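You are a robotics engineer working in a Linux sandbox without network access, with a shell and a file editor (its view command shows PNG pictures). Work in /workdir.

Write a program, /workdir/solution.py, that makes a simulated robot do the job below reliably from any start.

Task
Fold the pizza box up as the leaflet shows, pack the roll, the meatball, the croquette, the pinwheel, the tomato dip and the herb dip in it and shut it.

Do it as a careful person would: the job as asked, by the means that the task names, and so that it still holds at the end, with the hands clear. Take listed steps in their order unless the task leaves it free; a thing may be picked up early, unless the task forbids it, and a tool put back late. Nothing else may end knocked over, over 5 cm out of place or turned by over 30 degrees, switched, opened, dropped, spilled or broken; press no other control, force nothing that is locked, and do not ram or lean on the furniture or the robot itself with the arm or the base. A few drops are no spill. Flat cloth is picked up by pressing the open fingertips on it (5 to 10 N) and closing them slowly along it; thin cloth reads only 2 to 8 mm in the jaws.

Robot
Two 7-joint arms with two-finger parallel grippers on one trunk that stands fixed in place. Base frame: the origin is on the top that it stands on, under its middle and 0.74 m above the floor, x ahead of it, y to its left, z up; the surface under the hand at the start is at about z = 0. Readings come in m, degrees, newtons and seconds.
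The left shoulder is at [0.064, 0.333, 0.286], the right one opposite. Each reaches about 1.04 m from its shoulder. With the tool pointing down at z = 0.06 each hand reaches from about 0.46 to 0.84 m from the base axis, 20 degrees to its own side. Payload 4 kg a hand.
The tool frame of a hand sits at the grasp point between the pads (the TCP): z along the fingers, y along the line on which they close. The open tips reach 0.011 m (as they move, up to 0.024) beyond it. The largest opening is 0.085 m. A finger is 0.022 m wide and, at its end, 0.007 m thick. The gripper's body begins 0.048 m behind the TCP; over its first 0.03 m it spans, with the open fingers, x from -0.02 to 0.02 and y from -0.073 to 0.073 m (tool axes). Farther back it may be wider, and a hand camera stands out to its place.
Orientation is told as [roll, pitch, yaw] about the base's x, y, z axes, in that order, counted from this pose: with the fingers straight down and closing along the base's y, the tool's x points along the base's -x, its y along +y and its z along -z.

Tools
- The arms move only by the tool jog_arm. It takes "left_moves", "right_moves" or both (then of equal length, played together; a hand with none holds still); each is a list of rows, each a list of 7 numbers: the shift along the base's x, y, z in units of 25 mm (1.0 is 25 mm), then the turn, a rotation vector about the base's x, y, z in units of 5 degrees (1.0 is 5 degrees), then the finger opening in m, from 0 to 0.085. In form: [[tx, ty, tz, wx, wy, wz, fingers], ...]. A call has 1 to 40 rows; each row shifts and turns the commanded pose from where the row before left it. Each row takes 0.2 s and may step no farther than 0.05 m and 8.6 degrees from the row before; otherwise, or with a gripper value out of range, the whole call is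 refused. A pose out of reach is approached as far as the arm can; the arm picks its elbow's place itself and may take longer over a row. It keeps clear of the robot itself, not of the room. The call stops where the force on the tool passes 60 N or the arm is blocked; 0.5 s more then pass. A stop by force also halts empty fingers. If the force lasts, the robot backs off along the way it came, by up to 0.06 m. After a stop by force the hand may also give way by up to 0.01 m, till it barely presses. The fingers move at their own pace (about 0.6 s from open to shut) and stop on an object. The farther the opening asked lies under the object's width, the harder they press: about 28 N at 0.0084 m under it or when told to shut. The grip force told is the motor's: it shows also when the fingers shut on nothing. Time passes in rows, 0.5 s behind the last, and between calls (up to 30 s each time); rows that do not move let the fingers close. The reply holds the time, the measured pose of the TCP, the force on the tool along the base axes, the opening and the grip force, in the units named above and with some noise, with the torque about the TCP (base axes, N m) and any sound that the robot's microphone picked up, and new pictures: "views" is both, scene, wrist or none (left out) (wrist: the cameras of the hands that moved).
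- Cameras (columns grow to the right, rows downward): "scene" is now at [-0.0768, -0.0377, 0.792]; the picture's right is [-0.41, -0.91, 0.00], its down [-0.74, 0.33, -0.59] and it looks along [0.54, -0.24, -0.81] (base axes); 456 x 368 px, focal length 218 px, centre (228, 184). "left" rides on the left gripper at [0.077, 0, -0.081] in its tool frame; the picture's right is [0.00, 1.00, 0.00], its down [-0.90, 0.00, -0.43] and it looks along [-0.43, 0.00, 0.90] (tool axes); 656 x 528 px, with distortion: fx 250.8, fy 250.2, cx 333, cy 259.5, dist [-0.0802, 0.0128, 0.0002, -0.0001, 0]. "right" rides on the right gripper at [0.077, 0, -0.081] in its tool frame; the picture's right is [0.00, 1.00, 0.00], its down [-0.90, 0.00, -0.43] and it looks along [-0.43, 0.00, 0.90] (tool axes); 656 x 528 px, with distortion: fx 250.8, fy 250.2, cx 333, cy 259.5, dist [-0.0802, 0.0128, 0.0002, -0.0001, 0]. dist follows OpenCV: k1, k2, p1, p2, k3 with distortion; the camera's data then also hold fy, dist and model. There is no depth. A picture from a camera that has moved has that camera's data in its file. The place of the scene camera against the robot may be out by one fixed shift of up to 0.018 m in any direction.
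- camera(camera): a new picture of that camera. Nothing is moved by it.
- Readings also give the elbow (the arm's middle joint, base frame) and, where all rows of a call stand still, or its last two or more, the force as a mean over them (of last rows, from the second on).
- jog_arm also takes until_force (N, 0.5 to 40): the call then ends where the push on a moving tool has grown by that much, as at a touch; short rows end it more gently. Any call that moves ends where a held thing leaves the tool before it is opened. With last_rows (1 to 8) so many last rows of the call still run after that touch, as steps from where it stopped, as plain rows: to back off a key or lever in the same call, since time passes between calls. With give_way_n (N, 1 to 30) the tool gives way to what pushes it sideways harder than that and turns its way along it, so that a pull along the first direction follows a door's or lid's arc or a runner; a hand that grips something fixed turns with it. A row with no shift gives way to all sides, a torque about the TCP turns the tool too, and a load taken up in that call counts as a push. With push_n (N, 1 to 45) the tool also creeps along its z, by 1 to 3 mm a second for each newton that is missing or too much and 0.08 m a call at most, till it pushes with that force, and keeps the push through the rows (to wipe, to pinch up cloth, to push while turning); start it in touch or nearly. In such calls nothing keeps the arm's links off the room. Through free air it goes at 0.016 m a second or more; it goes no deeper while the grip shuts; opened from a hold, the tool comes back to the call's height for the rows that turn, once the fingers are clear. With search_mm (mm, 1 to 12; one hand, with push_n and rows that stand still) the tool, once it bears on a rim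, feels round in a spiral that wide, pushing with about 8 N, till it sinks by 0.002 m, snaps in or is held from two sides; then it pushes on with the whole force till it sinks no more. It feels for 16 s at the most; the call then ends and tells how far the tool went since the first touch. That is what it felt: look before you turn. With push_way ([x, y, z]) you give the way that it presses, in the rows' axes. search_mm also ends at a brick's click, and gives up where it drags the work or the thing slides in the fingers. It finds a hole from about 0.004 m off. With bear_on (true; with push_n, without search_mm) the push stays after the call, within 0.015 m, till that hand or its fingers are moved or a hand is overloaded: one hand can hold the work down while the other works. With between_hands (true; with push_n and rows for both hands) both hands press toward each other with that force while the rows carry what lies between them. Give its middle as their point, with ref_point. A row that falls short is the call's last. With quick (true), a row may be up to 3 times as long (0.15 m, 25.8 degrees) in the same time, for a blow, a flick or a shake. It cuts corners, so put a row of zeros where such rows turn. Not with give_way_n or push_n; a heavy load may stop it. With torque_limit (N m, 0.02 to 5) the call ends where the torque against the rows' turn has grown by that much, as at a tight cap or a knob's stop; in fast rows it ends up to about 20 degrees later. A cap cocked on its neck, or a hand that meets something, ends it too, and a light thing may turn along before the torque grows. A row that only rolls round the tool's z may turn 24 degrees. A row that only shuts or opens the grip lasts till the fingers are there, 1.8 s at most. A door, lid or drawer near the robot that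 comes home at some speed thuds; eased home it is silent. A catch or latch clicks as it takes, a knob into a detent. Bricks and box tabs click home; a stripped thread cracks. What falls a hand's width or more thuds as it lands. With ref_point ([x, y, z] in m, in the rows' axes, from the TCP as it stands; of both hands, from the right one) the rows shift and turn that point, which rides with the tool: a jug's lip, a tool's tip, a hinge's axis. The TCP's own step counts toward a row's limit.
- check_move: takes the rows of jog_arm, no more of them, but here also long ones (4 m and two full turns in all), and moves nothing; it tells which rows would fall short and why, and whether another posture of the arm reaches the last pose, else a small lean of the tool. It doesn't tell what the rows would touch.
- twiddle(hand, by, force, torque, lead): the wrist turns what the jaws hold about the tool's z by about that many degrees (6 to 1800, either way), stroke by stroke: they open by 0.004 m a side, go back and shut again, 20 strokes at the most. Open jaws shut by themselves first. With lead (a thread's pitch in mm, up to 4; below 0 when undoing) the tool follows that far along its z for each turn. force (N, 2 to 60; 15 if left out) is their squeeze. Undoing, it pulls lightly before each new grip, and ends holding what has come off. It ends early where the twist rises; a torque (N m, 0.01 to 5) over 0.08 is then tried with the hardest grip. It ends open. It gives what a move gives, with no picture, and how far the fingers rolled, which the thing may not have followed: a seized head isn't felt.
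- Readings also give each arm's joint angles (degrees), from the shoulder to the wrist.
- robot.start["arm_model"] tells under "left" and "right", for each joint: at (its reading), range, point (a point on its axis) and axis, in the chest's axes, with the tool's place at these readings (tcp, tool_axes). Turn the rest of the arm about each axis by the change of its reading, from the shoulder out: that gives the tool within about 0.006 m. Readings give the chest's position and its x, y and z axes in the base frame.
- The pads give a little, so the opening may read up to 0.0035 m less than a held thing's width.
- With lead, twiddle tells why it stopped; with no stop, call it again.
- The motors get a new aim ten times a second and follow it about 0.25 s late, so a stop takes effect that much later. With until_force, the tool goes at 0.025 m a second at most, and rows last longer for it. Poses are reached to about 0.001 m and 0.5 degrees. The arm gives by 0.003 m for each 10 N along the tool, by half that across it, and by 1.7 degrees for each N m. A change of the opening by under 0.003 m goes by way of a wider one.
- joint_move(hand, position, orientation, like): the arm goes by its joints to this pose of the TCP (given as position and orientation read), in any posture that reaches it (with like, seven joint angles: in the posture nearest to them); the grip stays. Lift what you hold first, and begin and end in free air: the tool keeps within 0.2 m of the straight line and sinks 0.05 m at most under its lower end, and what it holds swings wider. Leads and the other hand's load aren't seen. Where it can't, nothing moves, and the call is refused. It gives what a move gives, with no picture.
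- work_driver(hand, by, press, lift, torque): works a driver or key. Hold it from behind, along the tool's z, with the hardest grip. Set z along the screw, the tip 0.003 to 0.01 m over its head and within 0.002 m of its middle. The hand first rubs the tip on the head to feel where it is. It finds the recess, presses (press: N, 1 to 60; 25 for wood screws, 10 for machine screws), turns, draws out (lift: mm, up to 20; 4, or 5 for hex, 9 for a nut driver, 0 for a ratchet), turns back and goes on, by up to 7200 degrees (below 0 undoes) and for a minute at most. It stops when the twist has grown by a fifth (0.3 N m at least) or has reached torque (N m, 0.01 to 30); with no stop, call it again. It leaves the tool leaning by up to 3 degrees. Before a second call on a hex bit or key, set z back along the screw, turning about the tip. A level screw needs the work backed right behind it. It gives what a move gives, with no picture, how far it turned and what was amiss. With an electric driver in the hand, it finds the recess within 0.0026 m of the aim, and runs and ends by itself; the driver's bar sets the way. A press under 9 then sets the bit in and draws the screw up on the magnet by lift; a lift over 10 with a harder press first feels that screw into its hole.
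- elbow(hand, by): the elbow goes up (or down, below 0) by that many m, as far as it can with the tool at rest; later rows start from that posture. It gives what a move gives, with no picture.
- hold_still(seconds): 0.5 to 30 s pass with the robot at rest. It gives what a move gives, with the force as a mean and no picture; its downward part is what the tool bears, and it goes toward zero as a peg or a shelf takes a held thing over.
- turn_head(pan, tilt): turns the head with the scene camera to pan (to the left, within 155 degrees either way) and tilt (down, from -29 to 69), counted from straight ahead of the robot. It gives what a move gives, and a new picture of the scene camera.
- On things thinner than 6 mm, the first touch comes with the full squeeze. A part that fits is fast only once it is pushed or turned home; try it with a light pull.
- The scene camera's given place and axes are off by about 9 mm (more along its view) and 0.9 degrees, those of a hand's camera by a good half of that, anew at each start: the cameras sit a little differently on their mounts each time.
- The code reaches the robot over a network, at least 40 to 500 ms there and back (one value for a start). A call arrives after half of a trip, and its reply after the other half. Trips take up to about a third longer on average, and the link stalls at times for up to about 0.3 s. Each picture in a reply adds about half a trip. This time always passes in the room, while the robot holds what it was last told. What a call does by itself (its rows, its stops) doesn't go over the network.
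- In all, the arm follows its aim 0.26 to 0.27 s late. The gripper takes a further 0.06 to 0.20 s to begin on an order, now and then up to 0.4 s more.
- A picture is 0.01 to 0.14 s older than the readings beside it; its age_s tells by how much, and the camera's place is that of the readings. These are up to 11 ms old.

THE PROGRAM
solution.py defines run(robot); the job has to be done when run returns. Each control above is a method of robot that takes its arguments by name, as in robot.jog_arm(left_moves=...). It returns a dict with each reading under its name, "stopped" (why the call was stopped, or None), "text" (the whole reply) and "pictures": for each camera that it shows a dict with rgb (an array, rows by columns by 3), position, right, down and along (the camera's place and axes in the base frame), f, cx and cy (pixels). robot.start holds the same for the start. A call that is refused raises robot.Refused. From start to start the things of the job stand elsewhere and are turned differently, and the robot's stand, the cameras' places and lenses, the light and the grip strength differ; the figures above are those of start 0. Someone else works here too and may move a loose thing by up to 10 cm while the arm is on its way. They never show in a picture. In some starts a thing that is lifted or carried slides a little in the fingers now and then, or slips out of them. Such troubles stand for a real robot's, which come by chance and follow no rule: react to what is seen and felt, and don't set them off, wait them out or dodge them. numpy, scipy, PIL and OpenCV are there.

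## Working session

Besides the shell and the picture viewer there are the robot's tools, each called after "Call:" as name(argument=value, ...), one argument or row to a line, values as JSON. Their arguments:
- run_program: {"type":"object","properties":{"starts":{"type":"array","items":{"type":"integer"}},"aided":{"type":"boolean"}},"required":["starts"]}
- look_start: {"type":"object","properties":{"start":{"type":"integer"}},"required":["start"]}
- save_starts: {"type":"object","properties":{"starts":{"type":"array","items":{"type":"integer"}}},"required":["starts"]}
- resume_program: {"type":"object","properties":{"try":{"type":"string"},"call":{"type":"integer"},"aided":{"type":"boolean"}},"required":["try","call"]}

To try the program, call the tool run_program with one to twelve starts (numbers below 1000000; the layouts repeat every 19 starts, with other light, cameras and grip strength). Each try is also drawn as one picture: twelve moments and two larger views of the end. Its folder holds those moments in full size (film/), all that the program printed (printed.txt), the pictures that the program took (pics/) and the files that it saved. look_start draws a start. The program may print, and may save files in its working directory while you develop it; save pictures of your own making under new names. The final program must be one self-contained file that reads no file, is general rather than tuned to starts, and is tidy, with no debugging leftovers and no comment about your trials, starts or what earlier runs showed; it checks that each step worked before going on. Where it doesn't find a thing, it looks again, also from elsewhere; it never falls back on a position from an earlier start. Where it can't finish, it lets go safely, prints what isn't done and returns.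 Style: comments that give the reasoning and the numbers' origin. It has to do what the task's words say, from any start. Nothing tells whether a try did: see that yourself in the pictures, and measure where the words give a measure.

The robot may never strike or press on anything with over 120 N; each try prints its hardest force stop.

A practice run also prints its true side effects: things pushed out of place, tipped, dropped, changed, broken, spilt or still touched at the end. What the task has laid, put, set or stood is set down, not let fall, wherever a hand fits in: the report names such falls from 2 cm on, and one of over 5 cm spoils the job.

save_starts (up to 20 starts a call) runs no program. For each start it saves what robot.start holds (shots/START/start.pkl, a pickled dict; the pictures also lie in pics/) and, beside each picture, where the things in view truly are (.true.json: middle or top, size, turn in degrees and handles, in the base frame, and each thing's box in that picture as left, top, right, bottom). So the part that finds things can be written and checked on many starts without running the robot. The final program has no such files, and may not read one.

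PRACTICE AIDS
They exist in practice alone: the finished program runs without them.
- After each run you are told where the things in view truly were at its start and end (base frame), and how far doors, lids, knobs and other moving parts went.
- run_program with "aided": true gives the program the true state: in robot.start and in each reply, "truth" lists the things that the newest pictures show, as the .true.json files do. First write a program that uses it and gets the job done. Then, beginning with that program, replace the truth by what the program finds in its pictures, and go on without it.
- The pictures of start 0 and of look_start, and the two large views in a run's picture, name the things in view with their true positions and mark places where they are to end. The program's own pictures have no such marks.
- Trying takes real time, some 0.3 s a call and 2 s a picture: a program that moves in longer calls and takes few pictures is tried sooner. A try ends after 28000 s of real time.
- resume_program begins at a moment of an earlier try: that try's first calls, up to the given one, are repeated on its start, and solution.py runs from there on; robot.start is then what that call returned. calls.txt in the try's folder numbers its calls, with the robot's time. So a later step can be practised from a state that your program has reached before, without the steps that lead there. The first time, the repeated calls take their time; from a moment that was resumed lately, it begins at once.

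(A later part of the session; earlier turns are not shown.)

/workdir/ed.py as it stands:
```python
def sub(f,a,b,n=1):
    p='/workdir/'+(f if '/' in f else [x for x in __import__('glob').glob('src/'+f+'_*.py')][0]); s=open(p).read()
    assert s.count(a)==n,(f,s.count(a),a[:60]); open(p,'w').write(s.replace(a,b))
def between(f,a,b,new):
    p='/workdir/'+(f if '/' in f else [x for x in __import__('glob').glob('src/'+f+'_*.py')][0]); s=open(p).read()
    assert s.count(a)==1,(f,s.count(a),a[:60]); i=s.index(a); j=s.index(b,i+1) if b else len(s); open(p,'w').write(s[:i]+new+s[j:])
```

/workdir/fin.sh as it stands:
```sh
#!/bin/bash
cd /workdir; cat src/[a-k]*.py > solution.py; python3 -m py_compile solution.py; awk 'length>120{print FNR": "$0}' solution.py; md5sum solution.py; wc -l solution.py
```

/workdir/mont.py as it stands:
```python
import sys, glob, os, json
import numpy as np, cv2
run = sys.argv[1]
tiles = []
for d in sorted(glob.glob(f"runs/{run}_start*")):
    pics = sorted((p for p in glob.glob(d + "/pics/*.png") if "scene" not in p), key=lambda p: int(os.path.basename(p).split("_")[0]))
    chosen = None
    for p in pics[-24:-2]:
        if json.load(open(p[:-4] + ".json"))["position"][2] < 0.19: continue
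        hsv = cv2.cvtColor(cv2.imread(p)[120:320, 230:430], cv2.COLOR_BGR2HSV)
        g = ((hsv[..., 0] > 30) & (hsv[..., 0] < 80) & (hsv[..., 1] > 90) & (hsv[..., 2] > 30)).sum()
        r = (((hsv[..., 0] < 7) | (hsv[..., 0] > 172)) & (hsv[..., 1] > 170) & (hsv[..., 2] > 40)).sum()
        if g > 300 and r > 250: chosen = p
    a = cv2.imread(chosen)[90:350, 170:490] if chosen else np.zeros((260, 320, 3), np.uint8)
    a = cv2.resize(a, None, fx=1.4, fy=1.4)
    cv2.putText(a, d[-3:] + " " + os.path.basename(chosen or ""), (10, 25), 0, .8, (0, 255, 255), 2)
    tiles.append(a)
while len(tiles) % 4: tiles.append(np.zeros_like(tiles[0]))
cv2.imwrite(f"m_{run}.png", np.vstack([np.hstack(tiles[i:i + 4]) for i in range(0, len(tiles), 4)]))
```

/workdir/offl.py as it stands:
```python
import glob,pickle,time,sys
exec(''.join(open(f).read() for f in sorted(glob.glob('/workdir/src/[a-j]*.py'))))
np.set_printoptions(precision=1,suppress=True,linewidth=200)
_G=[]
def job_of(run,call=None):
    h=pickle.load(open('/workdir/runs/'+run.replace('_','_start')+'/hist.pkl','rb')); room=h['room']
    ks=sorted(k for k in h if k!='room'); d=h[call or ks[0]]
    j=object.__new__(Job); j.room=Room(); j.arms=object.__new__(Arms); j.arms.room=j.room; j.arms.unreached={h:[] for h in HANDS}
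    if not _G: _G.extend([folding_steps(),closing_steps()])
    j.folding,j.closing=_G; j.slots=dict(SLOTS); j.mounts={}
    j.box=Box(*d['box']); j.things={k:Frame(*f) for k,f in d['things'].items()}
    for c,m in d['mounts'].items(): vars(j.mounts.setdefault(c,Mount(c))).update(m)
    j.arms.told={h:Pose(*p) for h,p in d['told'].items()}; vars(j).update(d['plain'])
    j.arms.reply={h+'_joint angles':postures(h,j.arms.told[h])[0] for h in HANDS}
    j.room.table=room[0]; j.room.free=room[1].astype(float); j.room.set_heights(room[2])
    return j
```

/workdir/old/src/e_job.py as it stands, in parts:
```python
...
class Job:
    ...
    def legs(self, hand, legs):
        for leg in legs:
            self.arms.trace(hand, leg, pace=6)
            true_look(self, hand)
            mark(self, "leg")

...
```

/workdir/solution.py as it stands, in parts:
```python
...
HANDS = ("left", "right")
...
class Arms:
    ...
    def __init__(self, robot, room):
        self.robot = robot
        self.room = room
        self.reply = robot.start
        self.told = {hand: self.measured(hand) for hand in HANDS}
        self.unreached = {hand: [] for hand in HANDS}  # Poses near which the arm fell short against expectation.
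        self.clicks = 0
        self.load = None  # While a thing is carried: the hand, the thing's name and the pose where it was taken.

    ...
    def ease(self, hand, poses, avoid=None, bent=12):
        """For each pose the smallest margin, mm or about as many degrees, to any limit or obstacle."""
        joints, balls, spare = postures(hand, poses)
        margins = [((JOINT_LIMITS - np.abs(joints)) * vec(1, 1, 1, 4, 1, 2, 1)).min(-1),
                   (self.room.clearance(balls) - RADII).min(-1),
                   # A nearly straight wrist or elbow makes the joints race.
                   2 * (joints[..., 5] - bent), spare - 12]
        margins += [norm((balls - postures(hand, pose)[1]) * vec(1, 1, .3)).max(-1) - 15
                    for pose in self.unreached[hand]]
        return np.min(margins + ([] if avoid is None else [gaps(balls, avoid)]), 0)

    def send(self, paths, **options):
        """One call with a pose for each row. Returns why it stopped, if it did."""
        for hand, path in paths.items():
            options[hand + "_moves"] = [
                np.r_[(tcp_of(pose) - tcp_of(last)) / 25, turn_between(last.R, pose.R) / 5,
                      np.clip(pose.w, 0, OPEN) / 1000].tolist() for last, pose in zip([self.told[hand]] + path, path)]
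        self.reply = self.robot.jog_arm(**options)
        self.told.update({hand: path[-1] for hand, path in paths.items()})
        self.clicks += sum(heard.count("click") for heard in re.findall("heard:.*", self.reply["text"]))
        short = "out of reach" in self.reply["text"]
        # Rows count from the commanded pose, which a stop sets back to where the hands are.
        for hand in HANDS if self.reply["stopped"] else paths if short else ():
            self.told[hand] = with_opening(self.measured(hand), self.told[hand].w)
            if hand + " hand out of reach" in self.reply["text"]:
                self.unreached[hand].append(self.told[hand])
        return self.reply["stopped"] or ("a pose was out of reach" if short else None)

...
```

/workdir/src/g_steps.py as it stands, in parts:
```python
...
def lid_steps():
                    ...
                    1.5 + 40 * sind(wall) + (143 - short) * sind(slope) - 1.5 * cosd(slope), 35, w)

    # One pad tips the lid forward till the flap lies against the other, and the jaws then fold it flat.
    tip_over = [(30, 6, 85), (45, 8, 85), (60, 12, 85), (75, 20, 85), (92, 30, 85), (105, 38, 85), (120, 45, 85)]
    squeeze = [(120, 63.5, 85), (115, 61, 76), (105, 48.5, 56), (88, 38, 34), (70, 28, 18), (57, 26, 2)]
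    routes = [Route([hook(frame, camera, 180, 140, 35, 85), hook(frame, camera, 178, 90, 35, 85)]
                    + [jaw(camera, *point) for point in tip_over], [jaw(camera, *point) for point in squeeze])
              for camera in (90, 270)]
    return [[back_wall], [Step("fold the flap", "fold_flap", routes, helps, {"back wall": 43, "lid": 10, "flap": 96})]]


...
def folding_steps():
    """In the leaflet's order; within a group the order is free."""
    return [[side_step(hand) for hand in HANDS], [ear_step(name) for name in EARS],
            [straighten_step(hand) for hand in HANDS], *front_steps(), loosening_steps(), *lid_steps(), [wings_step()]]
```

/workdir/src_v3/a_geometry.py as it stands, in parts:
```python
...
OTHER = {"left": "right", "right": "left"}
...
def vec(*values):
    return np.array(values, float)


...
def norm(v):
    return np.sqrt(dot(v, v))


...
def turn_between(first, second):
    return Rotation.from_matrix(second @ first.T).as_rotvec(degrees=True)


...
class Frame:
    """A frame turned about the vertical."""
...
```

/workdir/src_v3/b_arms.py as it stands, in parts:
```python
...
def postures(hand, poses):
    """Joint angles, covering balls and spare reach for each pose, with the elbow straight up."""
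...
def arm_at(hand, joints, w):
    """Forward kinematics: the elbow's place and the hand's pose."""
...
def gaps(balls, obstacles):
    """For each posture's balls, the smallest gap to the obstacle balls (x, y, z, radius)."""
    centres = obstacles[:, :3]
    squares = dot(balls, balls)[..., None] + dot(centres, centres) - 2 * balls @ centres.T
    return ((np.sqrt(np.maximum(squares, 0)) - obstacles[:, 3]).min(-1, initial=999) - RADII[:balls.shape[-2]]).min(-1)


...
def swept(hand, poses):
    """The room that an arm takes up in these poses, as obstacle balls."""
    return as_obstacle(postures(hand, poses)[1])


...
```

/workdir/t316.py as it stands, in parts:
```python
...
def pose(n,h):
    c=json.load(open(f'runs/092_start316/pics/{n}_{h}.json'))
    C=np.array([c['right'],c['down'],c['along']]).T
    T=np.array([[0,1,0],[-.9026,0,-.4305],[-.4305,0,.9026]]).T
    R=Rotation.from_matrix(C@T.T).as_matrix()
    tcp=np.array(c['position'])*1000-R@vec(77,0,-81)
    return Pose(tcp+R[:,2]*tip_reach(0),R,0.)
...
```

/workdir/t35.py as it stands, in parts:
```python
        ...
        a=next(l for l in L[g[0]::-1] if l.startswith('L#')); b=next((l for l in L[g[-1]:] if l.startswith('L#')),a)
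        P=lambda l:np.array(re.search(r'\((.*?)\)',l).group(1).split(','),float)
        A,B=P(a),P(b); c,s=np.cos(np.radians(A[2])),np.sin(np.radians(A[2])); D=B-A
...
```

```bash
cd /workdir && cat > t45.py <<'E'
from offl import *
import re
# true arm gaps in fold_flap, over aided runs
steps={s.action:s for g in folding_steps() for s in g}
s=steps['fold_flap']
for f in sorted(glob.glob('runs/0[78][08]_*/log.txt')):
    L=open(f).read().split('\n'); run=f.split('/')[1].replace('start','')
    i=next((i for i,l in enumerate(L) if ' fold_flap ' in l),None)
    if i is None: continue
    hand='left' if ' l[' in L[i][:32] else 'right'; o=OTHER[hand]
    b=[float(x) for x in re.search(r'\((.*?)\)',L[i-1]).group(1).split(',')]; box=Frame(b[:2],b[2])
    def last(h): return vec(*map(float,next(re.search(r'JM\[(.*?)\]',l).group(1) for l in L[i::-1] if 'JM[' in l and f' {h[0]}[' in l).split()))
    H=arm_at(o,last(o),0.)[1]; W=arm_at(hand,last(hand),85.)[1]
    route=min(s.routes[hand],key=lambda r:norm(turn_between(box.pose(*r.legs[0][0]).R,W.R)))
    hp=min((box.pose(*p[0]) for p in s.helps[0]),key=lambda p:norm(turn_between(p.R,H.R))+norm((p.tip-H.tip)[:2]))
    P=[box.pose(*p) for p in route.legs[0]+route.legs[1]]
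    print(run,hand,gaps(postures(hand,P)[1],swept(o,[hp]))[5:].round(),'thin',gaps(postures(hand,box.pose(*s.key_poses[route][0]))[1],swept(o,[hp])).min().round())
E
python t45.py
```

```text
070_58 right [143. 105.  83.  61.  60.  68.  89. 127. 178. 211.] thin 60.0
070_65 right [143. 105.  83.  61.  60.  68.  89. 127. 178. 211.] thin 60.0
070_67 left [143. 105.  83.  61.  60.  68.  89. 127. 178. 211.] thin 60.0
070_68 right [125.  86.  64.  43.  45.  54.  74. 113. 164. 203.] thin 43.0
070_69 left [125.  86.  64.  43.  45.  54.  74. 113. 164. 203.] thin 43.0
070_71 left [143. 105.  83.  61.  60.  68.  89. 127. 178. 211.] thin 60.0
070_72 left [143. 105.  83.  61.  60.  68.  89. 127. 178. 211.] thin 60.0
070_75 right [125.  86.  64.  43.  45.  54.  74. 113. 164. 203.] thin 43.0
078_103 left [125.  86.  64.  43.  45.  54.  74. 113. 164. 203.] thin 43.0
078_108 right [143. 105.  83.  61.  60.  68.  89. 127. 178. 211.] thin 60.0
078_112 right [125.  86.  64.  43.  45.  54.  74. 113. 164. 203.] thin 43.0
078_201 right [140.  98.  73.  47.  49.  59.  83. 124. 178. 213.] thin 47.0
078_213 left [125.  86.  64.  43.  45.  54.  74. 113. 164. 203.] thin 43.0
078_223 left [125.  86.  64.  43.  45.  54.  74. 113. 164. 203.] thin 43.0
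078_254 left [143. 105.  83.  61.  60.  68.  89. 127. 178. 211.] thin 60.0
078_275 right [143. 105.  83.  61.  60.  68.  89. 127. 178. 211.] thin 60.0
088_305 right [143. 105.  83.  61.  60.  68.  89. 127. 178. 211.] thin 60.0
088_308 left [125.  86.  64.  43.  45.  54.  74. 113. 164. 203.] thin 43.0
088_309 right [143. 105.  83.  61.  60.  68.  89. 127. 178. 211.] thin 60.0
088_310 left [143. 105.  83.  61.  60.  68.  89. 127. 178. 211.] thin 60.0
088_312 right [143. 105.  83.  61.  60.  68.  89. 127. 178. 211.] thin 60.0
088_313 right [143. 105.  83.  61.  60.  68.  89. 127. 178. 211.] thin 60.0
088_314 left [143. 105.  83.  61.  60.  68.  89. 127. 178. 211.] thin 60.0
088_315 right [125.  86.  64.  43.  45.  54.  74. 113. 164. 203.] thin 43.0
```

```bash
cd /workdir && grep -n "unreached" src/*.py dev/harness.py | cut -c1-150; cat > e1.py <<'E'
from ed import *
sub('b','''        self.unreached = {hand: [] for hand in HANDS}  # Poses near which the arm fell short against expectation.
''','''        self.awkward = {hand: [] for hand in HANDS}  # Poses where an arm fell short or was overloaded at rest.
''')
sub('b','for pose in self.unreached[hand]]','for pose in self.awkward[hand]]')
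sub('b','''            if hand + " hand out of reach" in self.reply["text"]:
                self.unreached[hand].append(self.told[hand])
''','''            holding_down = hand not in paths and self.told[hand].tip[2] < 25
            overloaded = hand + " hand): the force on the tool passed its limit" in self.reply["text"]
            if hand + " hand out of reach" in self.reply["text"] or holding_down and overloaded:
                self.awkward[hand].append(self.told[hand])
''')
E
python e1.py; sed -i 's/unreached/awkward/' offl.py; grep -n "unreached" src/*.py; ./fin.sh; python -m pyflakes solution.py 2>&1 | head; cp solution.py final_v4.py; grep -h "stops so" -r runs/088_start308/*.txt | head -2
```

```text
src/b_arms.py:99:        self.unreached = {hand: [] for hand in HANDS}  # Poses near which the arm fell short against expectation.
src/b_arms.py:128:                    for pose in self.unreached[hand]]
src/b_arms.py:145:                self.unreached[hand].append(self.told[hand])
5c733966ff112ca279d43a3cd15943cf  solution.py
2375 solution.py
python3.13: No module named pyflakes
```

```bash
cd /workdir && cat > e1.py <<'E'
from ed import *
sub('b','''passed its limit" in self.reply["text"]''','''passed its limit" in (self.reply["stopped"] or "")''')
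E
python e1.py; ./fin.sh; cp solution.py final_v4.py; diff final_v3.py final_v4.py | grep -c '^[<>]'; sed -n '/    def send/,/    def play/p' solution.py | tail -14
```

```text
1cf167297f7d47a9934252e2b411ceaa  solution.py
2375 solution.py
76
        self.reply = self.robot.jog_arm(**options)
        self.told.update({hand: path[-1] for hand, path in paths.items()})
        self.clicks += sum(heard.count("click") for heard in re.findall("heard:.*", self.reply["text"]))
        short = "out of reach" in self.reply["text"]
        # Rows count from the commanded pose, which a stop sets back to where the hands are.
        for hand in HANDS if self.reply["stopped"] else paths if short else ():
            self.told[hand] = with_opening(self.measured(hand), self.told[hand].w)
            holding_down = hand not in paths and self.told[hand].tip[2] < 25
            overloaded = hand + " hand): the force on the tool passed its limit" in (self.reply["stopped"] or "")
            if hand + " hand out of reach" in self.reply["text"] or holding_down and overloaded:
                self.awkward[hand].append(self.told[hand])
        return self.reply["stopped"] or ("a pose was out of reach" if short else None)

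    def play(self, paths):
```

Call:
run_program(
  starts=[324,325,326,327,328,329,330,331],
)

```text
start 324: the program ran to its end; ended at 1805 s after 813 calls; force stops 0; side effects: none; picture: runs/096_start324/film.png
truly, at the start (base frame, m): pizza box middle [0.264, -0.312, 0.002], turned 75.0 degrees; roll middle [0.336, -0.582, 0.019], turned 101.0 degrees; pizza box inside top [0.263, -0.312, 0.003], turned 75.0 degrees; meatball middle [0.267, -0.601, 0.019], turned 101.0 degrees; croquette middle [0.358, -0.658, 0.017], turned 101.0 degrees; pinwheel middle [0.289, -0.678, 0.014], turned 101.0 degrees; tomato dip middle [0.368, -0.029, 0.015], turned 97.0 degrees; herb dip middle [0.261, -0.094, 0.015], turned -43.0 degrees; baking tray middle [0.312, -0.63, 0.006], turned -164.0 degrees; pizza box left front ear middle [0.329, -0.45, 0.002], turned to 0.0 degrees (shut 90.0, open 0.0); pizza box inner wall middle [0.403, -0.349, 0.002], turned to 0.0 degrees (shut 90.0, open 0.0); pizza box wall top middle [0.38, -0.343, 0.002], turned to -0.0 degrees (shut 90.0, open 0.0); pizza box left side middle [0.234, -0.425, 0.002], turned to 0.0 degrees (shut 90.0, open 0.0); pizza box front wall middle [0.358, -0.337, 0.002], turned to -0.0 degrees (shut 90.0, open 0.0); pin wheel middle [0.3, 0.11, 0.006], turned -79.0 degrees; pizza box right front ear middle [0.389, -0.225, 0.002], turned to 0.0 degrees (shut 90.0, open 0.0)
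truly, at the end (base frame, m): pizza box inside top [0.344, -0.021, 0.003], turned -178.0 degrees; pizza box wall top middle [0.341, 0.054, 0.041], turned to 94.7 degrees (shut 90.0, open 0.0); pizza box lid middle [0.344, -0.024, 0.038], turned to 92.2 degrees (shut 90.0, open 0.0); pizza box inner wall middle [0.341, 0.05, 0.021], turned to 84.2 degrees (shut 90.0, open 0.0); pizza box front wall middle [0.341, 0.057, 0.022], turned to 89.3 degrees (shut 90.0, open 0.0); pizza box lid flap middle [0.342, 0.044, 0.019], turned to 99.5 degrees (shut 90.0, open 0.0); pin wheel middle [0.12, 0.11, 0.006], turned -35.0 degrees; pizza box right lid wing middle [0.252, -0.026, 0.023], turned to 87.2 degrees (shut 90.0, open 0.0); pizza box left lid wing middle [0.437, -0.019, 0.023], turned to 87.3 degrees (shut 90.0, open 0.0); pizza box right side middle [0.248, -0.024, 0.022], turned to 89.9 degrees (shut 90.0, open 0.0); pizza box left side middle [0.44, -0.016, 0.022], turned to 90.6 degrees (shut 90.0, open 0.0); pin wheel middle [0.21, 0.11, 0.006], turned -57.0 degrees; pin wheel middle [0.3, 0.11, 0.006], turned -79.0 degrees; pizza box back wall middle [0.347, -0.096, 0.022], turned to 90.6 degrees (shut 90.0, open 0.0); pin wheel middle [0.12, 0.2, 0.006], turned -46.0 degrees; pin wheel middle [0.21, 0.2, 0.006], turned -68.0 degrees
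truly, parts that move: pizza box left front ear turns from 90 (shut) to 0 (open) degrees: 0 at the start, -78 to 171.7 on the way, 89.5 at the end; pizza box inner wall turns from 90 (shut) to 0 (open) degrees: 0 at the start, -1.4 to 109.3 on the way, 84.2 at the end; pizza box wall top turns from 90 (shut) to 0 (open) degrees: -0 at the start, -0 to 99.2 on the way, 94.7 at the end; pizza box left side turns from 90 (shut) to 0 (open) degrees: 0 at the start, 0 to 160.5 on the way, 90.6 at the end; pizza box front wall turns from 90 (shut) to 0 (open) degrees: -0 at the start, -0.1 to 91 on the way, 89.3 at the end; pizza box right front ear turns from 90 (shut) to 0 (open) degrees: 0 at the start, -75.1 to 172 on the way, 89.5 at the end; pizza box right side turns from 90 (shut) to 0 (open) degrees: 0 at the start, -0.1 to 159.7 on the way, 89.9 at the end; pizza box right back ear turns from 90 (shut) to 0 (open) degrees: 0 at the start, -75.1 to 172 on the way, 91.5 at the end

start 325: the program ran to its end; ended at 1678 s after 828 calls; force stops 0; side effects: none; picture: runs/096_start325/film.png
truly, at the start (base frame, m): pizza box middle [0.214, -0.285, 0.002], turned 90.0 degrees; roll middle [0.28, -0.537, 0.019], turned 58.0 degrees; pizza box inside top [0.212, -0.285, 0.003], turned 90.0 degrees; meatball middle [0.216, -0.504, 0.019], turned 58.0 degrees; croquette middle [0.243, -0.608, 0.017], turned 58.0 degrees; pinwheel middle [0.179, -0.575, 0.014], turned 58.0 degrees; tomato dip middle [0.261, 0.013, 0.015], turned 116.0 degrees; herb dip middle [0.225, -0.075, 0.015], turned -49.0 degrees; pin wheel middle [0.3, 0.11, 0.006], turned -79.0 degrees; pizza box right front ear middle [0.312, -0.168, 0.002], turned to 0.0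 degrees (shut 90.0, open 0.0); pin wheel middle [0.21, 0.11, 0.006], turned -57.0 degrees; pin wheel middle [0.3, 0.2, 0.006], turned -90.0 degrees; pizza box right side middle [0.213, -0.168, 0.002], turned to 0.0 degrees (shut 90.0, open 0.0); baking tray middle [0.23, -0.556, 0.006], turned 153.0 degrees; pizza box leaflet middle [-0.082, -0.653, 0.133], turned 90.0 degrees; pin wheel middle [0.21, 0.2, 0.006], turned -68.0 degrees
truly, at the end (base frame, m): pizza box inside top [0.363, -0.058, 0.003], turned 155.0 degrees; pizza box wall top middle [0.395, 0.01, 0.041], turned to 94.8 degrees (shut 90.0, open 0.0); pizza box lid middle [0.361, -0.061, 0.038], turned to 92.1 degrees (shut 90.0, open 0.0); pizza box inner wall middle [0.393, 0.006, 0.021], turned to 84.1 degrees (shut 90.0, open 0.0); pizza box front wall middle [0.396, 0.013, 0.022], turned to 89.3 degrees (shut 90.0, open 0.0); pizza box lid flap middle [0.391, 0.001, 0.019], turned to 96.4 degrees (shut 90.0, open 0.0); pizza box left lid wing middle [0.446, -0.099, 0.023], turned to 87.2 degrees (shut 90.0, open 0.0); pizza box right lid wing middle [0.278, -0.019, 0.023], turned to 87.2 degrees (shut 90.0, open 0.0); pizza box left side middle [0.451, -0.098, 0.022], turned to 89.8 degrees (shut 90.0, open 0.0); pizza box right side middle [0.276, -0.015, 0.022], turned to 89.7 degrees (shut 90.0, open 0.0); pizza box back wall middle [0.33, -0.125, 0.022], turned to 90.6 degrees (shut 90.0, open 0.0); pin wheel middle [0.3, 0.11, 0.006], turned -79.0 degrees; pin wheel middle [0.21, 0.11, 0.006], turned -57.0 degrees; pin wheel middle [0.3, 0.2, 0.006], turned -90.0 degrees; pin wheel middle [0.21, 0.2, 0.006], turned -68.0 degrees; pin wheel middle [0.12, 0.11, 0.006], turned -35.0 degrees
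truly, parts that move: pizza box right front ear turns from 90 (shut) to 0 (open) degrees: 0 at the start, -75.9 to 171.5 on the way, 89.5 at the end; pizza box right side turns from 90 (shut) to 0 (open) degrees: 0 at the start, 0 to 159.9 on the way, 89.7 at the end; pizza box left front ear turns from 90 (shut) to 0 (open) degrees: 0 at the start, -75.9 to 171.8 on the way, 89.5 at the end; pizza box wall top turns from 90 (shut) to 0 (open) degrees: -0 at the start, -0 to 98.7 on the way, 94.8 at the end; pizza box inner wall turns from 90 (shut) to 0 (open) degrees: 0 at the start, -1.4 to 109.4 on the way, 84.1 at the end; pizza box front wall turns from 90 (shut) to 0 (open) degrees: -0 at the start, -0.1 to 90.9 on the way, 89.3 at the end; pizza box left side turns from 90 (shut) to 0 (open) degrees: 0 at the start, 0 to 160 on the way, 89.8 at the end; pizza box left back ear turns from 90 (shut) to 0 (open) degrees: 0 at the start, -75.8 to 171.7 on the way, 90.1 at the end

start 326: the program ran to its end; ended at 1609 s after 773 calls; force stops 0; side effects: none; picture: runs/096_start326/film.png
truly, at the start (base frame, m): pizza box middle [0.247, -0.353, 0.002], turned 76.0 degrees; roll middle [0.279, -0.558, 0.019], turned 66.0 degrees; pizza box inside top [0.245, -0.353, 0.003], turned 76.0 degrees; meatball middle [0.211, -0.535, 0.019], turned 66.0 degrees; croquette middle [0.253, -0.634, 0.017], turned 66.0 degrees; pinwheel middle [0.185, -0.61, 0.014], turned 66.0 degrees; tomato dip middle [0.343, -0.105, 0.015], turned 113.0 degrees; herb dip middle [0.139, -0.047, 0.015], turned -104.0 degrees; pizza box leaflet middle [-0.035, -0.736, 0.133], turned 74.0 degrees; baking tray middle [0.232, -0.584, 0.006], turned 161.0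 degrees; pin wheel middle [0.3, 0.06, 0.006], turned -79.0 degrees; pizza box right front ear middle [0.37, -0.264, 0.002], turned to 0.0 degrees (shut 90.0, open 0.0); pizza box right side middle [0.275, -0.24, 0.002], turned to 0.0 degrees (shut 90.0, open 0.0); pizza box left front ear middle [0.314, -0.49, 0.002], turned to 0.0 degrees (shut 90.0, open 0.0); pizza box left side middle [0.219, -0.466, 0.002], turned to 0.0 degrees (shut 90.0, open 0.0); pin wheel middle [0.3, 0.15, 0.006], turned -90.0 degrees
truly, at the end (base frame, m): pizza box inside top [0.374, -0.085, 0.003], turned 147.0 degrees; pizza box wall top middle [0.415, -0.022, 0.042], turned to 85.6 degrees (shut 90.0, open 0.0); pizza box lid middle [0.372, -0.087, 0.038], turned to 92.1 degrees (shut 90.0, open 0.0); pizza box inner wall middle [0.413, -0.025, 0.022], turned to 93.3 degrees (shut 90.0, open 0.0); pizza box front wall middle [0.416, -0.019, 0.022], turned to 89.3 degrees (shut 90.0, open 0.0); pizza box lid flap middle [0.409, -0.03, 0.019], turned to 98.4 degrees (shut 90.0, open 0.0); pizza box left lid wing middle [0.451, -0.136, 0.023], turned to 87.2 degrees (shut 90.0, open 0.0); pizza box right lid wing middle [0.295, -0.036, 0.023], turned to 87.4 degrees (shut 90.0, open 0.0); pizza box left side middle [0.456, -0.136, 0.022], turned to 89.8 degrees (shut 90.0, open 0.0); pizza box right side middle [0.294, -0.031, 0.022], turned to 90.9 degrees (shut 90.0, open 0.0); pizza box back wall middle [0.333, -0.148, 0.022], turned to 90.6 degrees (shut 90.0, open 0.0); pin wheel middle [0.3, 0.06, 0.006], turned -79.0 degrees; pin wheel middle [0.21, 0.06, 0.006], turned -57.0 degrees; pin wheel middle [0.3, 0.15, 0.006], turned -90.0 degrees; pin wheel middle [0.21, 0.15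, 0.006], turned -68.0 degrees; pin wheel middle [0.12, 0.06, 0.006], turned -35.0 degrees
truly, parts that move: pizza box right front ear turns from 90 (shut) to 0 (open) degrees: 0 at the start, -78.9 to 172 on the way, 89.5 at the end; pizza box right side turns from 90 (shut) to 0 (open) degrees: 0 at the start, -0.1 to 160.9 on the way, 90.9 at the end; pizza box left front ear turns from 90 (shut) to 0 (open) degrees: 0 at the start, -78.9 to 172 on the way, 89.5 at the end; pizza box left side turns from 90 (shut) to 0 (open) degrees: 0 at the start, 0 to 161.2 on the way, 89.8 at the end; pizza box front wall turns from 90 (shut) to 0 (open) degrees: -0 at the start, -0.1 to 90.8 on the way, 89.3 at the end; pizza box wall top turns from 90 (shut) to 0 (open) degrees: -0 at the start, -0 to 99.3 on the way, 85.6 at the end; pizza box inner wall turns from 90 (shut) to 0 (open) degrees: 0 at the start, -1.4 to 109.2 on the way, 93.3 at the end; pizza box left back ear turns from 90 (shut) to 0 (open) degrees: 0 at the start, -78.9 to 172 on the way, 90.2 at the end

start 327: the program ran to its end; ended at 1743 s after 855 calls; force stops 0; side effects: none; picture: runs/096_start327/film.png
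truly, at the start (base frame, m): pizza box middle [0.223, 0.418, 0.002], turned 75.0 degrees; roll middle [0.144, 0.697, 0.019], turned 161.0 degrees; pizza box inside top [0.221, 0.419, 0.003], turned 75.0 degrees; meatball middle [0.126, 0.627, 0.019], turned 161.0 degrees; croquette middle [0.221, 0.677, 0.017], turned 161.0 degrees; pinwheel middle [0.204, 0.607, 0.014], turned 161.0 degrees; tomato dip middle [0.025, 0.167, 0.015], turned 136.0 degrees; herb dip middle [0.288, 0.133, 0.015], turned 169.0 degrees; pin wheel middle [0.28, -0.01, 0.006], turned 145.0 degrees; pin wheel middle [0.28, -0.1, 0.006], turned 134.0 degrees; pin wheel middle [0.19, -0.01, 0.006], turned 123.0 degrees; pizza box right lid wing middle [0.067, 0.571, 0.002], turned to 0.0 degrees (shut 90.0, open 0.0); baking tray middle [0.174, 0.652, 0.006], turned -104.0 degrees; pin wheel middle [0.19, -0.1, 0.006], turned 112.0 degrees; pizza box right back ear middle [0.161, 0.556, 0.002], turned to 0.0 degrees (shut 90.0, open 0.0); dough docker leaflet middle [0.499, -0.26, 0.133], turned -90.0 degrees
truly, at the end (base frame, m): pizza box inside top [0.45, 0.19, 0.003], turned 33.0 degrees; pizza box wall top middle [0.491, 0.127, 0.042], turned to 83.6 degrees (shut 90.0, open 0.0); pizza box lid middle [0.448, 0.193, 0.038], turned to 92.2 degrees (shut 90.0, open 0.0); pizza box inner wall middle [0.489, 0.13, 0.023], turned to 95.3 degrees (shut 90.0, open 0.0); pizza box front wall middle [0.493, 0.124, 0.022], turned to 89.3 degrees (shut 90.0, open 0.0); pizza box lid flap middle [0.486, 0.135, 0.019], turned to 97.9 degrees (shut 90.0, open 0.0); pizza box left lid wing middle [0.372, 0.141, 0.023], turned to 87.2 degrees (shut 90.0, open 0.0); pizza box right lid wing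 middle [0.527, 0.242, 0.023], turned to 87.3 degrees (shut 90.0, open 0.0); pizza box left side middle [0.37, 0.136, 0.022], turned to 89.3 degrees (shut 90.0, open 0.0); pizza box right side middle [0.532, 0.241, 0.022], turned to 90.2 degrees (shut 90.0, open 0.0); pizza box back wall middle [0.409, 0.253, 0.022], turned to 90.6 degrees (shut 90.0, open 0.0); pin wheel middle [0.28, -0.01, 0.006], turned 145.0 degrees; pin wheel middle [0.28, -0.1, 0.006], turned 134.0 degrees; pin wheel middle [0.19, -0.01, 0.006], turned 123.0 degrees; pin wheel middle [0.19, -0.1, 0.006], turned 112.0 degrees; dough docker leaflet middle [0.499, -0.26, 0.133], turned -90.0 degrees
truly, parts that move: pizza box right lid wing turns from 90 (shut) to 0 (open) degrees: 0 at the start, 0 to 99.5 on the way, 87.3 at the end; pizza box right back ear turns from 90 (shut) to 0 (open) degrees: 0 at the start, -78 to 171.4 on the way, 91 at the end; pizza box lid turns from 90 (shut) to 0 (open) degrees: 0 at the start, -0.3 to 92.2 on the way, 92.2 at the end; pizza box wall top turns from 90 (shut) to 0 (open) degrees: -0 at the start, -0 to 98.9 on the way, 83.6 at the end; pizza box front wall turns from 90 (shut) to 0 (open) degrees: -0 at the start, -0.1 to 90.8 on the way, 89.3 at the end; pizza box inner wall turns from 90 (shut) to 0 (open) degrees: 0 at the start, -1.4 to 109.2 on the way, 95.3 at the end; pizza box right front ear turns from 90 (shut) to 0 (open) degrees: 0 at the start, -78 to 172 on the way, 89.5 at the end; pizza box right side turns from 90 (shut) to 0 (open) degrees: 0 at the start, 0 to 160.5 on the way, 90.2 at the end

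start 328: the program ran to its end; ended at 1624 s after 772 calls; force stops 0; side effects: none; picture: runs/096_start328/film.png
truly, at the start (base frame, m): pizza box middle [0.297, -0.373, 0.002], turned 78.0 degrees; roll middle [0.331, -0.676, 0.019], turned -38.0 degrees; pizza box inside top [0.295, -0.373, 0.003], turned 78.0 degrees; meatball middle [0.37, -0.615, 0.019], turned -38.0 degrees; croquette middle [0.264, -0.632, 0.017], turned -38.0 degrees; pinwheel middle [0.303, -0.572, 0.014], turned -38.0 degrees; tomato dip middle [0.349, -0.169, 0.015], turned 135.0 degrees; herb dip middle [0.191, -0.171, 0.015], turned -123.0 degrees; pizza box leaflet middle [-0.003, -0.683, 0.133], turned 80.0 degrees; baking tray middle [0.317, -0.624, 0.006], turned 57.0 degrees; pizza box right front ear middle [0.417, -0.279, 0.002], turned to 0.0 degrees (shut 90.0, open 0.0); pizza box right side middle [0.32, -0.259, 0.002], turned to 0.0 degrees (shut 90.0, open 0.0); pizza box left side middle [0.274, -0.488, 0.002], turned to 0.0 degrees (shut 90.0, open 0.0); pin wheel middle [0.3, 0.11, 0.006], turned -79.0 degrees; pizza box left back ear middle [0.18, -0.468, 0.002], turned to 0.0 degrees (shut 90.0, open 0.0); pizza box left front ear middle [0.37, -0.507, 0.002], turned to 0.0 degrees (shut 90.0, open 0.0)
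truly, at the end (base frame, m): pizza box inside top [0.359, -0.038, 0.003], turned 165.0 degrees; pizza box wall top middle [0.379, 0.035, 0.042], turned to 85.4 degrees (shut 90.0, open 0.0); pizza box lid middle [0.358, -0.041, 0.038], turned to 92.2 degrees (shut 90.0, open 0.0); pizza box inner wall middle [0.378, 0.031, 0.022], turned to 93.6 degrees (shut 90.0, open 0.0); pizza box front wall middle [0.379, 0.038, 0.022], turned to 89.3 degrees (shut 90.0, open 0.0); pizza box lid flap middle [0.376, 0.025, 0.019], turned to 97.7 degrees (shut 90.0, open 0.0); pizza box right lid wing middle [0.269, -0.014, 0.023], turned to 87.2 degrees (shut 90.0, open 0.0); pizza box left lid wing middle [0.448, -0.063, 0.023], turned to 87.3 degrees (shut 90.0, open 0.0); pizza box right side middle [0.266, -0.011, 0.022], turned to 89.7 degrees (shut 90.0, open 0.0); pizza box left side middle [0.452, -0.062, 0.022], turned to 90.0 degrees (shut 90.0, open 0.0); pizza box back wall middle [0.339, -0.11, 0.022], turned to 90.6 degrees (shut 90.0, open 0.0); pin wheel middle [0.3, 0.11, 0.006], turned -79.0 degrees; pin wheel middle [0.21, 0.11, 0.006], turned -57.0 degrees; pin wheel middle [0.3, 0.2, 0.006], turned -90.0 degrees; pin wheel middle [0.21, 0.2, 0.006], turned -68.0 degrees; pin wheel middle [0.12, 0.11, 0.006], turned -35.0 degrees
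truly, parts that move: pizza box right front ear turns from 90 (shut) to 0 (open) degrees: 0 at the start, -75.2 to 171.9 on the way, 89.5 at the end; pizza box right side turns from 90 (shut) to 0 (open) degrees: 0 at the start, 0 to 159.7 on the way, 89.7 at the end; pizza box left side turns from 90 (shut) to 0 (open) degrees: 0 at the start, 0 to 160.8 on the way, 90 at the end; pizza box left back ear turns from 90 (shut) to 0 (open) degrees: 0 at the start, -78.9 to 171.1 on the way, 90.3 at the end; pizza box left front ear turns from 90 (shut) to 0 (open) degrees: 0 at the start, -78.9 to 172 on the way, 89.5 at the end; pizza box front wall turns from 90 (shut) to 0 (open) degrees: -0 at the start, -0.1 to 90.8 on the way, 89.3 at the end; pizza box wall top turns from 90 (shut) to 0 (open) degrees: -0 at the start, -0 to 98.9 on the way, 85.4 at the end; pizza box inner wall turns from 90 (shut) to 0 (open) degrees: -0 at the start, -1.4 to 110.4 on the way, 93.6 at the end

start 329: the program ran to its end; ended at 1503 s after 814 calls; force stops 0; side effects: none; picture: runs/096_start329/film.png
truly, at the start (base frame, m): pizza box middle [0.219, -0.276, 0.002], turned 76.0 degrees; roll middle [0.165, -0.533, 0.019], turned 124.0 degrees; pizza box inside top [0.218, -0.276, 0.003], turned 76.0 degrees; meatball middle [0.11, -0.579, 0.019], turned 124.0 degrees; croquette middle [0.216, -0.595, 0.017], turned 124.0 degrees; pinwheel middle [0.16, -0.64, 0.014], turned 124.0 degrees; tomato dip middle [0.365, -0.117, 0.015], turned 67.0 degrees; herb dip middle [0.15, -0.023, 0.015], turned -91.0 degrees; pizza box leaflet middle [-0.08, -0.638, 0.133], turned 96.0 degrees; pizza box right front ear middle [0.343, -0.188, 0.002],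 turned to 0.0 degrees (shut 90.0, open 0.0); pin wheel middle [0.3, 0.11, 0.006], turned -79.0 degrees; pizza box right side middle [0.248, -0.163, 0.002], turned to 0.0 degrees (shut 90.0, open 0.0); pin wheel middle [0.21, 0.11, 0.006], turned -57.0 degrees; baking tray middle [0.163, -0.587, 0.006], turned -141.0 degrees; pizza box right back ear middle [0.155, -0.14, 0.002], turned to 0.0 degrees (shut 90.0, open 0.0); pin wheel middle [0.3, 0.2, 0.006], turned -90.0 degrees
truly, at the end (base frame, m): pizza box inside top [0.348, -0.065, 0.003], turned 147.0 degrees; pizza box wall top middle [0.389, -0.002, 0.042], turned to 88.7 degrees (shut 90.0, open 0.0); pizza box lid middle [0.347, -0.068, 0.038], turned to 92.1 degrees (shut 90.0, open 0.0); pizza box inner wall middle [0.387, -0.005, 0.022], turned to 90.2 degrees (shut 90.0, open 0.0); pizza box front wall middle [0.391, 0.001, 0.022], turned to 89.2 degrees (shut 90.0, open 0.0); pizza box lid flap middle [0.384, -0.01, 0.019], turned to 97.1 degrees (shut 90.0, open 0.0); pizza box right lid wing middle [0.27, -0.015, 0.023], turned to 87.2 degrees (shut 90.0, open 0.0); pizza box left lid wing middle [0.425, -0.117, 0.023], turned to 87.2 degrees (shut 90.0, open 0.0); pizza box right side middle [0.268, -0.011, 0.022], turned to 89.7 degrees (shut 90.0, open 0.0); pizza box left side middle [0.43, -0.117, 0.022], turned to 89.7 degrees (shut 90.0, open 0.0); pizza box back wall middle [0.307, -0.128, 0.022], turned to 90.6 degrees (shut 90.0, open 0.0); pin wheel middle [0.3, 0.11, 0.006], turned -79.0 degrees; pin wheel middle [0.21, 0.11, 0.006], turned -57.0 degrees; pin wheel middle [0.3, 0.2, 0.006], turned -90.0 degrees; pin wheel middle [0.21, 0.2, 0.006], turned -68.0 degrees; pin wheel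 middle [0.12, 0.11, 0.006], turned -35.0 degrees
truly, parts that move: pizza box right front ear turns from 90 (shut) to 0 (open) degrees: 0 at the start, -76.8 to 171.4 on the way, 89.5 at the end; pizza box right side turns from 90 (shut) to 0 (open) degrees: 0 at the start, 0 to 160.2 on the way, 89.7 at the end; pizza box right back ear turns from 90 (shut) to 0 (open) degrees: 0 at the start, -76.8 to 171.6 on the way, 90.4 at the end; pizza box left front ear turns from 90 (shut) to 0 (open) degrees: 0 at the start, -75.5 to 170.6 on the way, 89.5 at the end; pizza box inner wall turns from 90 (shut) to 0 (open) degrees: 0 at the start, -1.4 to 109.1 on the way, 90.2 at the end; pizza box wall top turns from 90 (shut) to 0 (open) degrees: -0 at the start, -0 to 99.1 on the way, 88.7 at the end; pizza box front wall turns from 90 (shut) to 0 (open) degrees: -0 at the start, -0.1 to 91 on the way, 89.2 at the end; pizza box left side turns from 90 (shut) to 0 (open) degrees: 0 at the start, 0 to 159.9 on the way, 89.7 at the end

start 330: the program ran to its end; ended at 1533 s after 803 calls; force stops 0; side effects: none; picture: runs/096_start330/film.png
truly, at the start (base frame, m): pizza box middle [0.232, 0.353, 0.002], turned -94.0 degrees; roll middle [0.184, 0.697, 0.019], turned 27.0 degrees; pizza box inside top [0.234, 0.353, 0.003], turned -94.0 degrees; meatball middle [0.146, 0.758, 0.019], turned 27.0 degrees; croquette middle [0.116, 0.655, 0.017], turned 27.0 degrees; pinwheel middle [0.078, 0.716, 0.014], turned 27.0 degrees; tomato dip middle [0.112, 0.14, 0.015], turned -15.0 degrees; herb dip middle [0.254, 0.128, 0.015], turned 18.0 degrees; baking tray middle [0.131, 0.706, 0.006], turned 122.0 degrees; pin wheel middle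 [0.28, -0.01, 0.006], turned 145.0 degrees; pin wheel middle [0.28, -0.1, 0.006], turned 134.0 degrees; pin wheel middle [0.19, -0.01, 0.006], turned 123.0 degrees; pizza box leaflet middle [0.367, 0.786, 0.133], turned -94.0 degrees; pin wheel middle [0.19, -0.1, 0.006], turned 112.0 degrees; pizza box right lid wing middle [0.414, 0.232, 0.002], turned to 0.0 degrees (shut 90.0, open 0.0); pizza box right back ear middle [0.319, 0.23, 0.002], turned to 0.0 degrees (shut 90.0, open 0.0)
truly, at the end (base frame, m): pizza box inside top [0.446, 0.141, 0.003], turned 62.0 degrees; pizza box wall top middle [0.513, 0.105, 0.042], turned to 84.3 degrees (shut 90.0, open 0.0); pizza box lid middle [0.443, 0.142, 0.038], turned to 92.2 degrees (shut 90.0, open 0.0); pizza box inner wall middle [0.509, 0.107, 0.023], turned to 94.6 degrees (shut 90.0, open 0.0); pizza box front wall middle [0.515, 0.104, 0.022], turned to 89.3 degrees (shut 90.0, open 0.0); pizza box lid flap middle [0.504, 0.11, 0.019], turned to 96.9 degrees (shut 90.0, open 0.0); pizza box right lid wing middle [0.489, 0.223, 0.023], turned to 87.2 degrees (shut 90.0, open 0.0); pizza box right side middle [0.493, 0.225, 0.022], turned to 89.9 degrees (shut 90.0, open 0.0); pizza box left lid wing middle [0.402, 0.059, 0.023], turned to 87.2 degrees (shut 90.0, open 0.0); pizza box left side middle [0.402, 0.054, 0.022], turned to 89.3 degrees (shut 90.0, open 0.0); pizza box back wall middle [0.38, 0.176, 0.022], turned to 90.6 degrees (shut 90.0, open 0.0); pin wheel middle [0.28, -0.01, 0.006], turned 145.0 degrees; pin wheel middle [0.28, -0.1, 0.006], turned 134.0 degrees; pin wheel middle [0.19, -0.01, 0.006], turned 123.0 degrees; dough docker leaflet middle [0.499, -0.26, 0.133], turned -90.0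 degrees; pin wheel middle [0.19, -0.1, 0.006], turned 112.0 degrees
truly, parts that move: pizza box right lid wing turns from 90 (shut) to 0 (open) degrees: 0 at the start, 0 to 97.2 on the way, 87.2 at the end; pizza box right back ear turns from 90 (shut) to 0 (open) degrees: 0 at the start, -77.9 to 172 on the way, 90.7 at the end; pizza box back wall turns from 90 (shut) to 0 (open) degrees: -0 at the start, -0.4 to 90.7 on the way, 90.6 at the end; pizza box left back ear turns from 90 (shut) to 0 (open) degrees: 0 at the start, -74.8 to 171.5 on the way, 90.1 at the end; pizza box lid turns from 90 (shut) to 0 (open) degrees: 0 at the start, -0.3 to 92.2 on the way, 92.2 at the end; pizza box left lid wing turns from 90 (shut) to 0 (open) degrees: 0 at the start, 0 to 100.6 on the way, 87.2 at the end; pizza box left side turns from 90 (shut) to 0 (open) degrees: 0 at the start, -0.1 to 159.6 on the way, 89.3 at the end; pizza box lid flap turns from 90 (shut) to 0 (open) degrees: 0 at the start, 0 to 172 on the way, 96.9 at the end

start 331: the program ran to its end; ended at 1730 s after 903 calls; force stops 1, the hardest at 60 N; side effects: none; picture: runs/096_start331/film.png
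truly, at the start (base frame, m): pizza box middle [0.193, 0.066, 0.002], turned 74.0 degrees; roll middle [0.233, -0.247, 0.019], turned -4.0 degrees; pizza box inside top [0.191, 0.066, 0.003], turned 74.0 degrees; meatball middle [0.232, -0.175, 0.019], turned -4.0 degrees; croquette middle [0.153, -0.248, 0.017], turned -4.0 degrees; pinwheel middle [0.152, -0.176, 0.014], turned -4.0 degrees; tomato dip middle [0.187, 0.311, 0.015], turned 104.0 degrees; herb dip middle [0.232, 0.407, 0.015], turned 86.0 degrees; pizza box right front ear middle [0.319, 0.152, 0.002], turned to 0.0 degrees (shut 90.0, open 0.0); pizza box inner wall middle [0.331, 0.027, 0.002], turned to -0.0 degrees (shut 90.0, open 0.0); pizza box wall top middle [0.309, 0.034, 0.002], turned to -0.0 degrees (shut 90.0, open 0.0); pizza box front wall middle [0.286, 0.04, 0.002], turned to -0.0 degrees (shut 90.0, open 0.0); pizza box right side middle [0.224, 0.178, 0.002], turned to 0.0 degrees (shut 90.0, open 0.0); pizza box left front ear middle [0.256, -0.073, 0.002], turned to 0.0 degrees (shut 90.0, open 0.0); baking tray middle [0.193, -0.212, 0.006], turned 91.0 degrees; pizza box left side middle [0.162, -0.046, 0.002], turned to 0.0 degrees (shut 90.0, open 0.0)
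truly, at the end (base frame, m): pizza box inside top [0.256, 0.021, 0.003], turned 16.0 degrees; pizza box wall top middle [0.276, -0.052, 0.041], turned to 95.0 degrees (shut 90.0, open 0.0); pizza box lid middle [0.255, 0.023, 0.038], turned to 92.1 degrees (shut 90.0, open 0.0); pizza box inner wall middle [0.275, -0.048, 0.021], turned to 84.0 degrees (shut 90.0, open 0.0); pizza box front wall middle [0.277, -0.055, 0.022], turned to 89.3 degrees (shut 90.0, open 0.0); pizza box lid flap middle [0.273, -0.042, 0.019], turned to 97.7 degrees (shut 90.0, open 0.0); pizza box right lid wing middle [0.345, 0.047, 0.023], turned to 87.2 degrees (shut 90.0, open 0.0); pizza box left lid wing middle [0.166, -0.003, 0.023], turned to 87.2 degrees (shut 90.0, open 0.0); pizza box right side middle [0.349, 0.045, 0.022], turned to 89.7 degrees (shut 90.0, open 0.0); pizza box left side middle [0.163, -0.007, 0.022], turned to 89.7 degrees (shut 90.0, open 0.0); pizza box back wall middle [0.235, 0.093, 0.022], turned to 90.6 degrees (shut 90.0, open 0.0); baking tray middle [0.193, -0.213, 0.006], turned 91.0 degrees
truly, parts that move: pizza box right front ear turns from 90 (shut) to 0 (open) degrees: 0 at the start, -75.5 to 171 on the way, 89.5 at the end; pizza box inner wall turns from 90 (shut) to 0 (open) degrees: -0 at the start, -0 to 109 on the way, 84 at the end; pizza box wall top turns from 90 (shut) to 0 (open) degrees: -0 at the start, -0 to 98.6 on the way, 95 at the end; pizza box front wall turns from 90 (shut) to 0 (open) degrees: -0 at the start, -0 to 90.8 on the way, 89.3 at the end; pizza box right side turns from 90 (shut) to 0 (open) degrees: 0 at the start, 0 to 159.9 on the way, 89.7 at the end; pizza box left front ear turns from 90 (shut)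 to 0 (open) degrees: 0 at the start, -76.6 to 172 on the way, 89.5 at the end; pizza box left side turns from 90 (shut) to 0 (open) degrees: 0 at the start, 0 to 160.2 on the way, 89.7 at the end; pizza box left back ear turns from 90 (shut) to 0 (open) degrees: 0 at the start, -76.6 to 170.1 on the way, 89.1 at the end
Trying again: the right back ear rests at only 34 degrees
Trying again: a move was stopped: stopped in row 20 (right hand): the force on the tool passed its limit at 60 N (the readings are from after the stop); the commanded pose is now the measured one
```

```bash
cd /workdir; python mont.py 096; tail -n 5 runs/096_start*/printed.txt | grep -v '^$' | cut -c1-150; python - <<'E'
import re
d='/workdir/runs/096_start331'
rows=[l.split() for l in open(d+'/calls.txt')]
s=''.join({'jog_arm':'j','camera':'c','joint_move':'J'}.get(r[3],'x') for r in rows)
print([ ' '.join(r) for r in rows if len(r)>4][:10])
for i in range(500,len(s),100): print(i,s[i:i+100])
E
```

```text
==> runs/096_start324/printed.txt <==
==> runs/096_start325/printed.txt <==
==> runs/096_start326/printed.txt <==
==> runs/096_start327/printed.txt <==
==> runs/096_start328/printed.txt <==
==> runs/096_start329/printed.txt <==
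==> runs/096_start330/printed.txt <==
==> runs/096_start331/printed.txt <==
Trying again: the right back ear rests at only 34 degrees
Trying again: a move was stopped: stopped in row 20 (right hand): the force on the tool passed its limit at 60 N (the readings are from after the stop
[]
500 jjjjjjjjjcccjjjcccjjjJcccjjjjjjcccjJcccjjjjJJJcccjjjjjjjjjjjjcccjjjcccjjJcccjjjjjJcccjjjjjjjjjjjjjcc
600 cjjjcccjjJjJcccjjjjjjjcccjJcccjjjjjcccJjJcccjjjjJcccjjjjjjjcccjJJJcccjjjjjjjcccJcccjjjJcccjjjjjjcccj
700 jjJJJJJJcccjjjjjcccJjJcccjjjjjcccjJjJcjjjjjcccjjjjjJjJJJcjjjJjjjcccjjjjjjJcjjjjjcccjjjjjJcjjjjjcccjj
800 jjjJJjJJJcjjjJjjcccjjjjjjJcjjjjjcccjjjjjjJjJcccjjjjjJcccjjjjJJJcccjjjjjjjjjjjjjjjcccJJcccjjjjjjjjjjj
900 ccc
```

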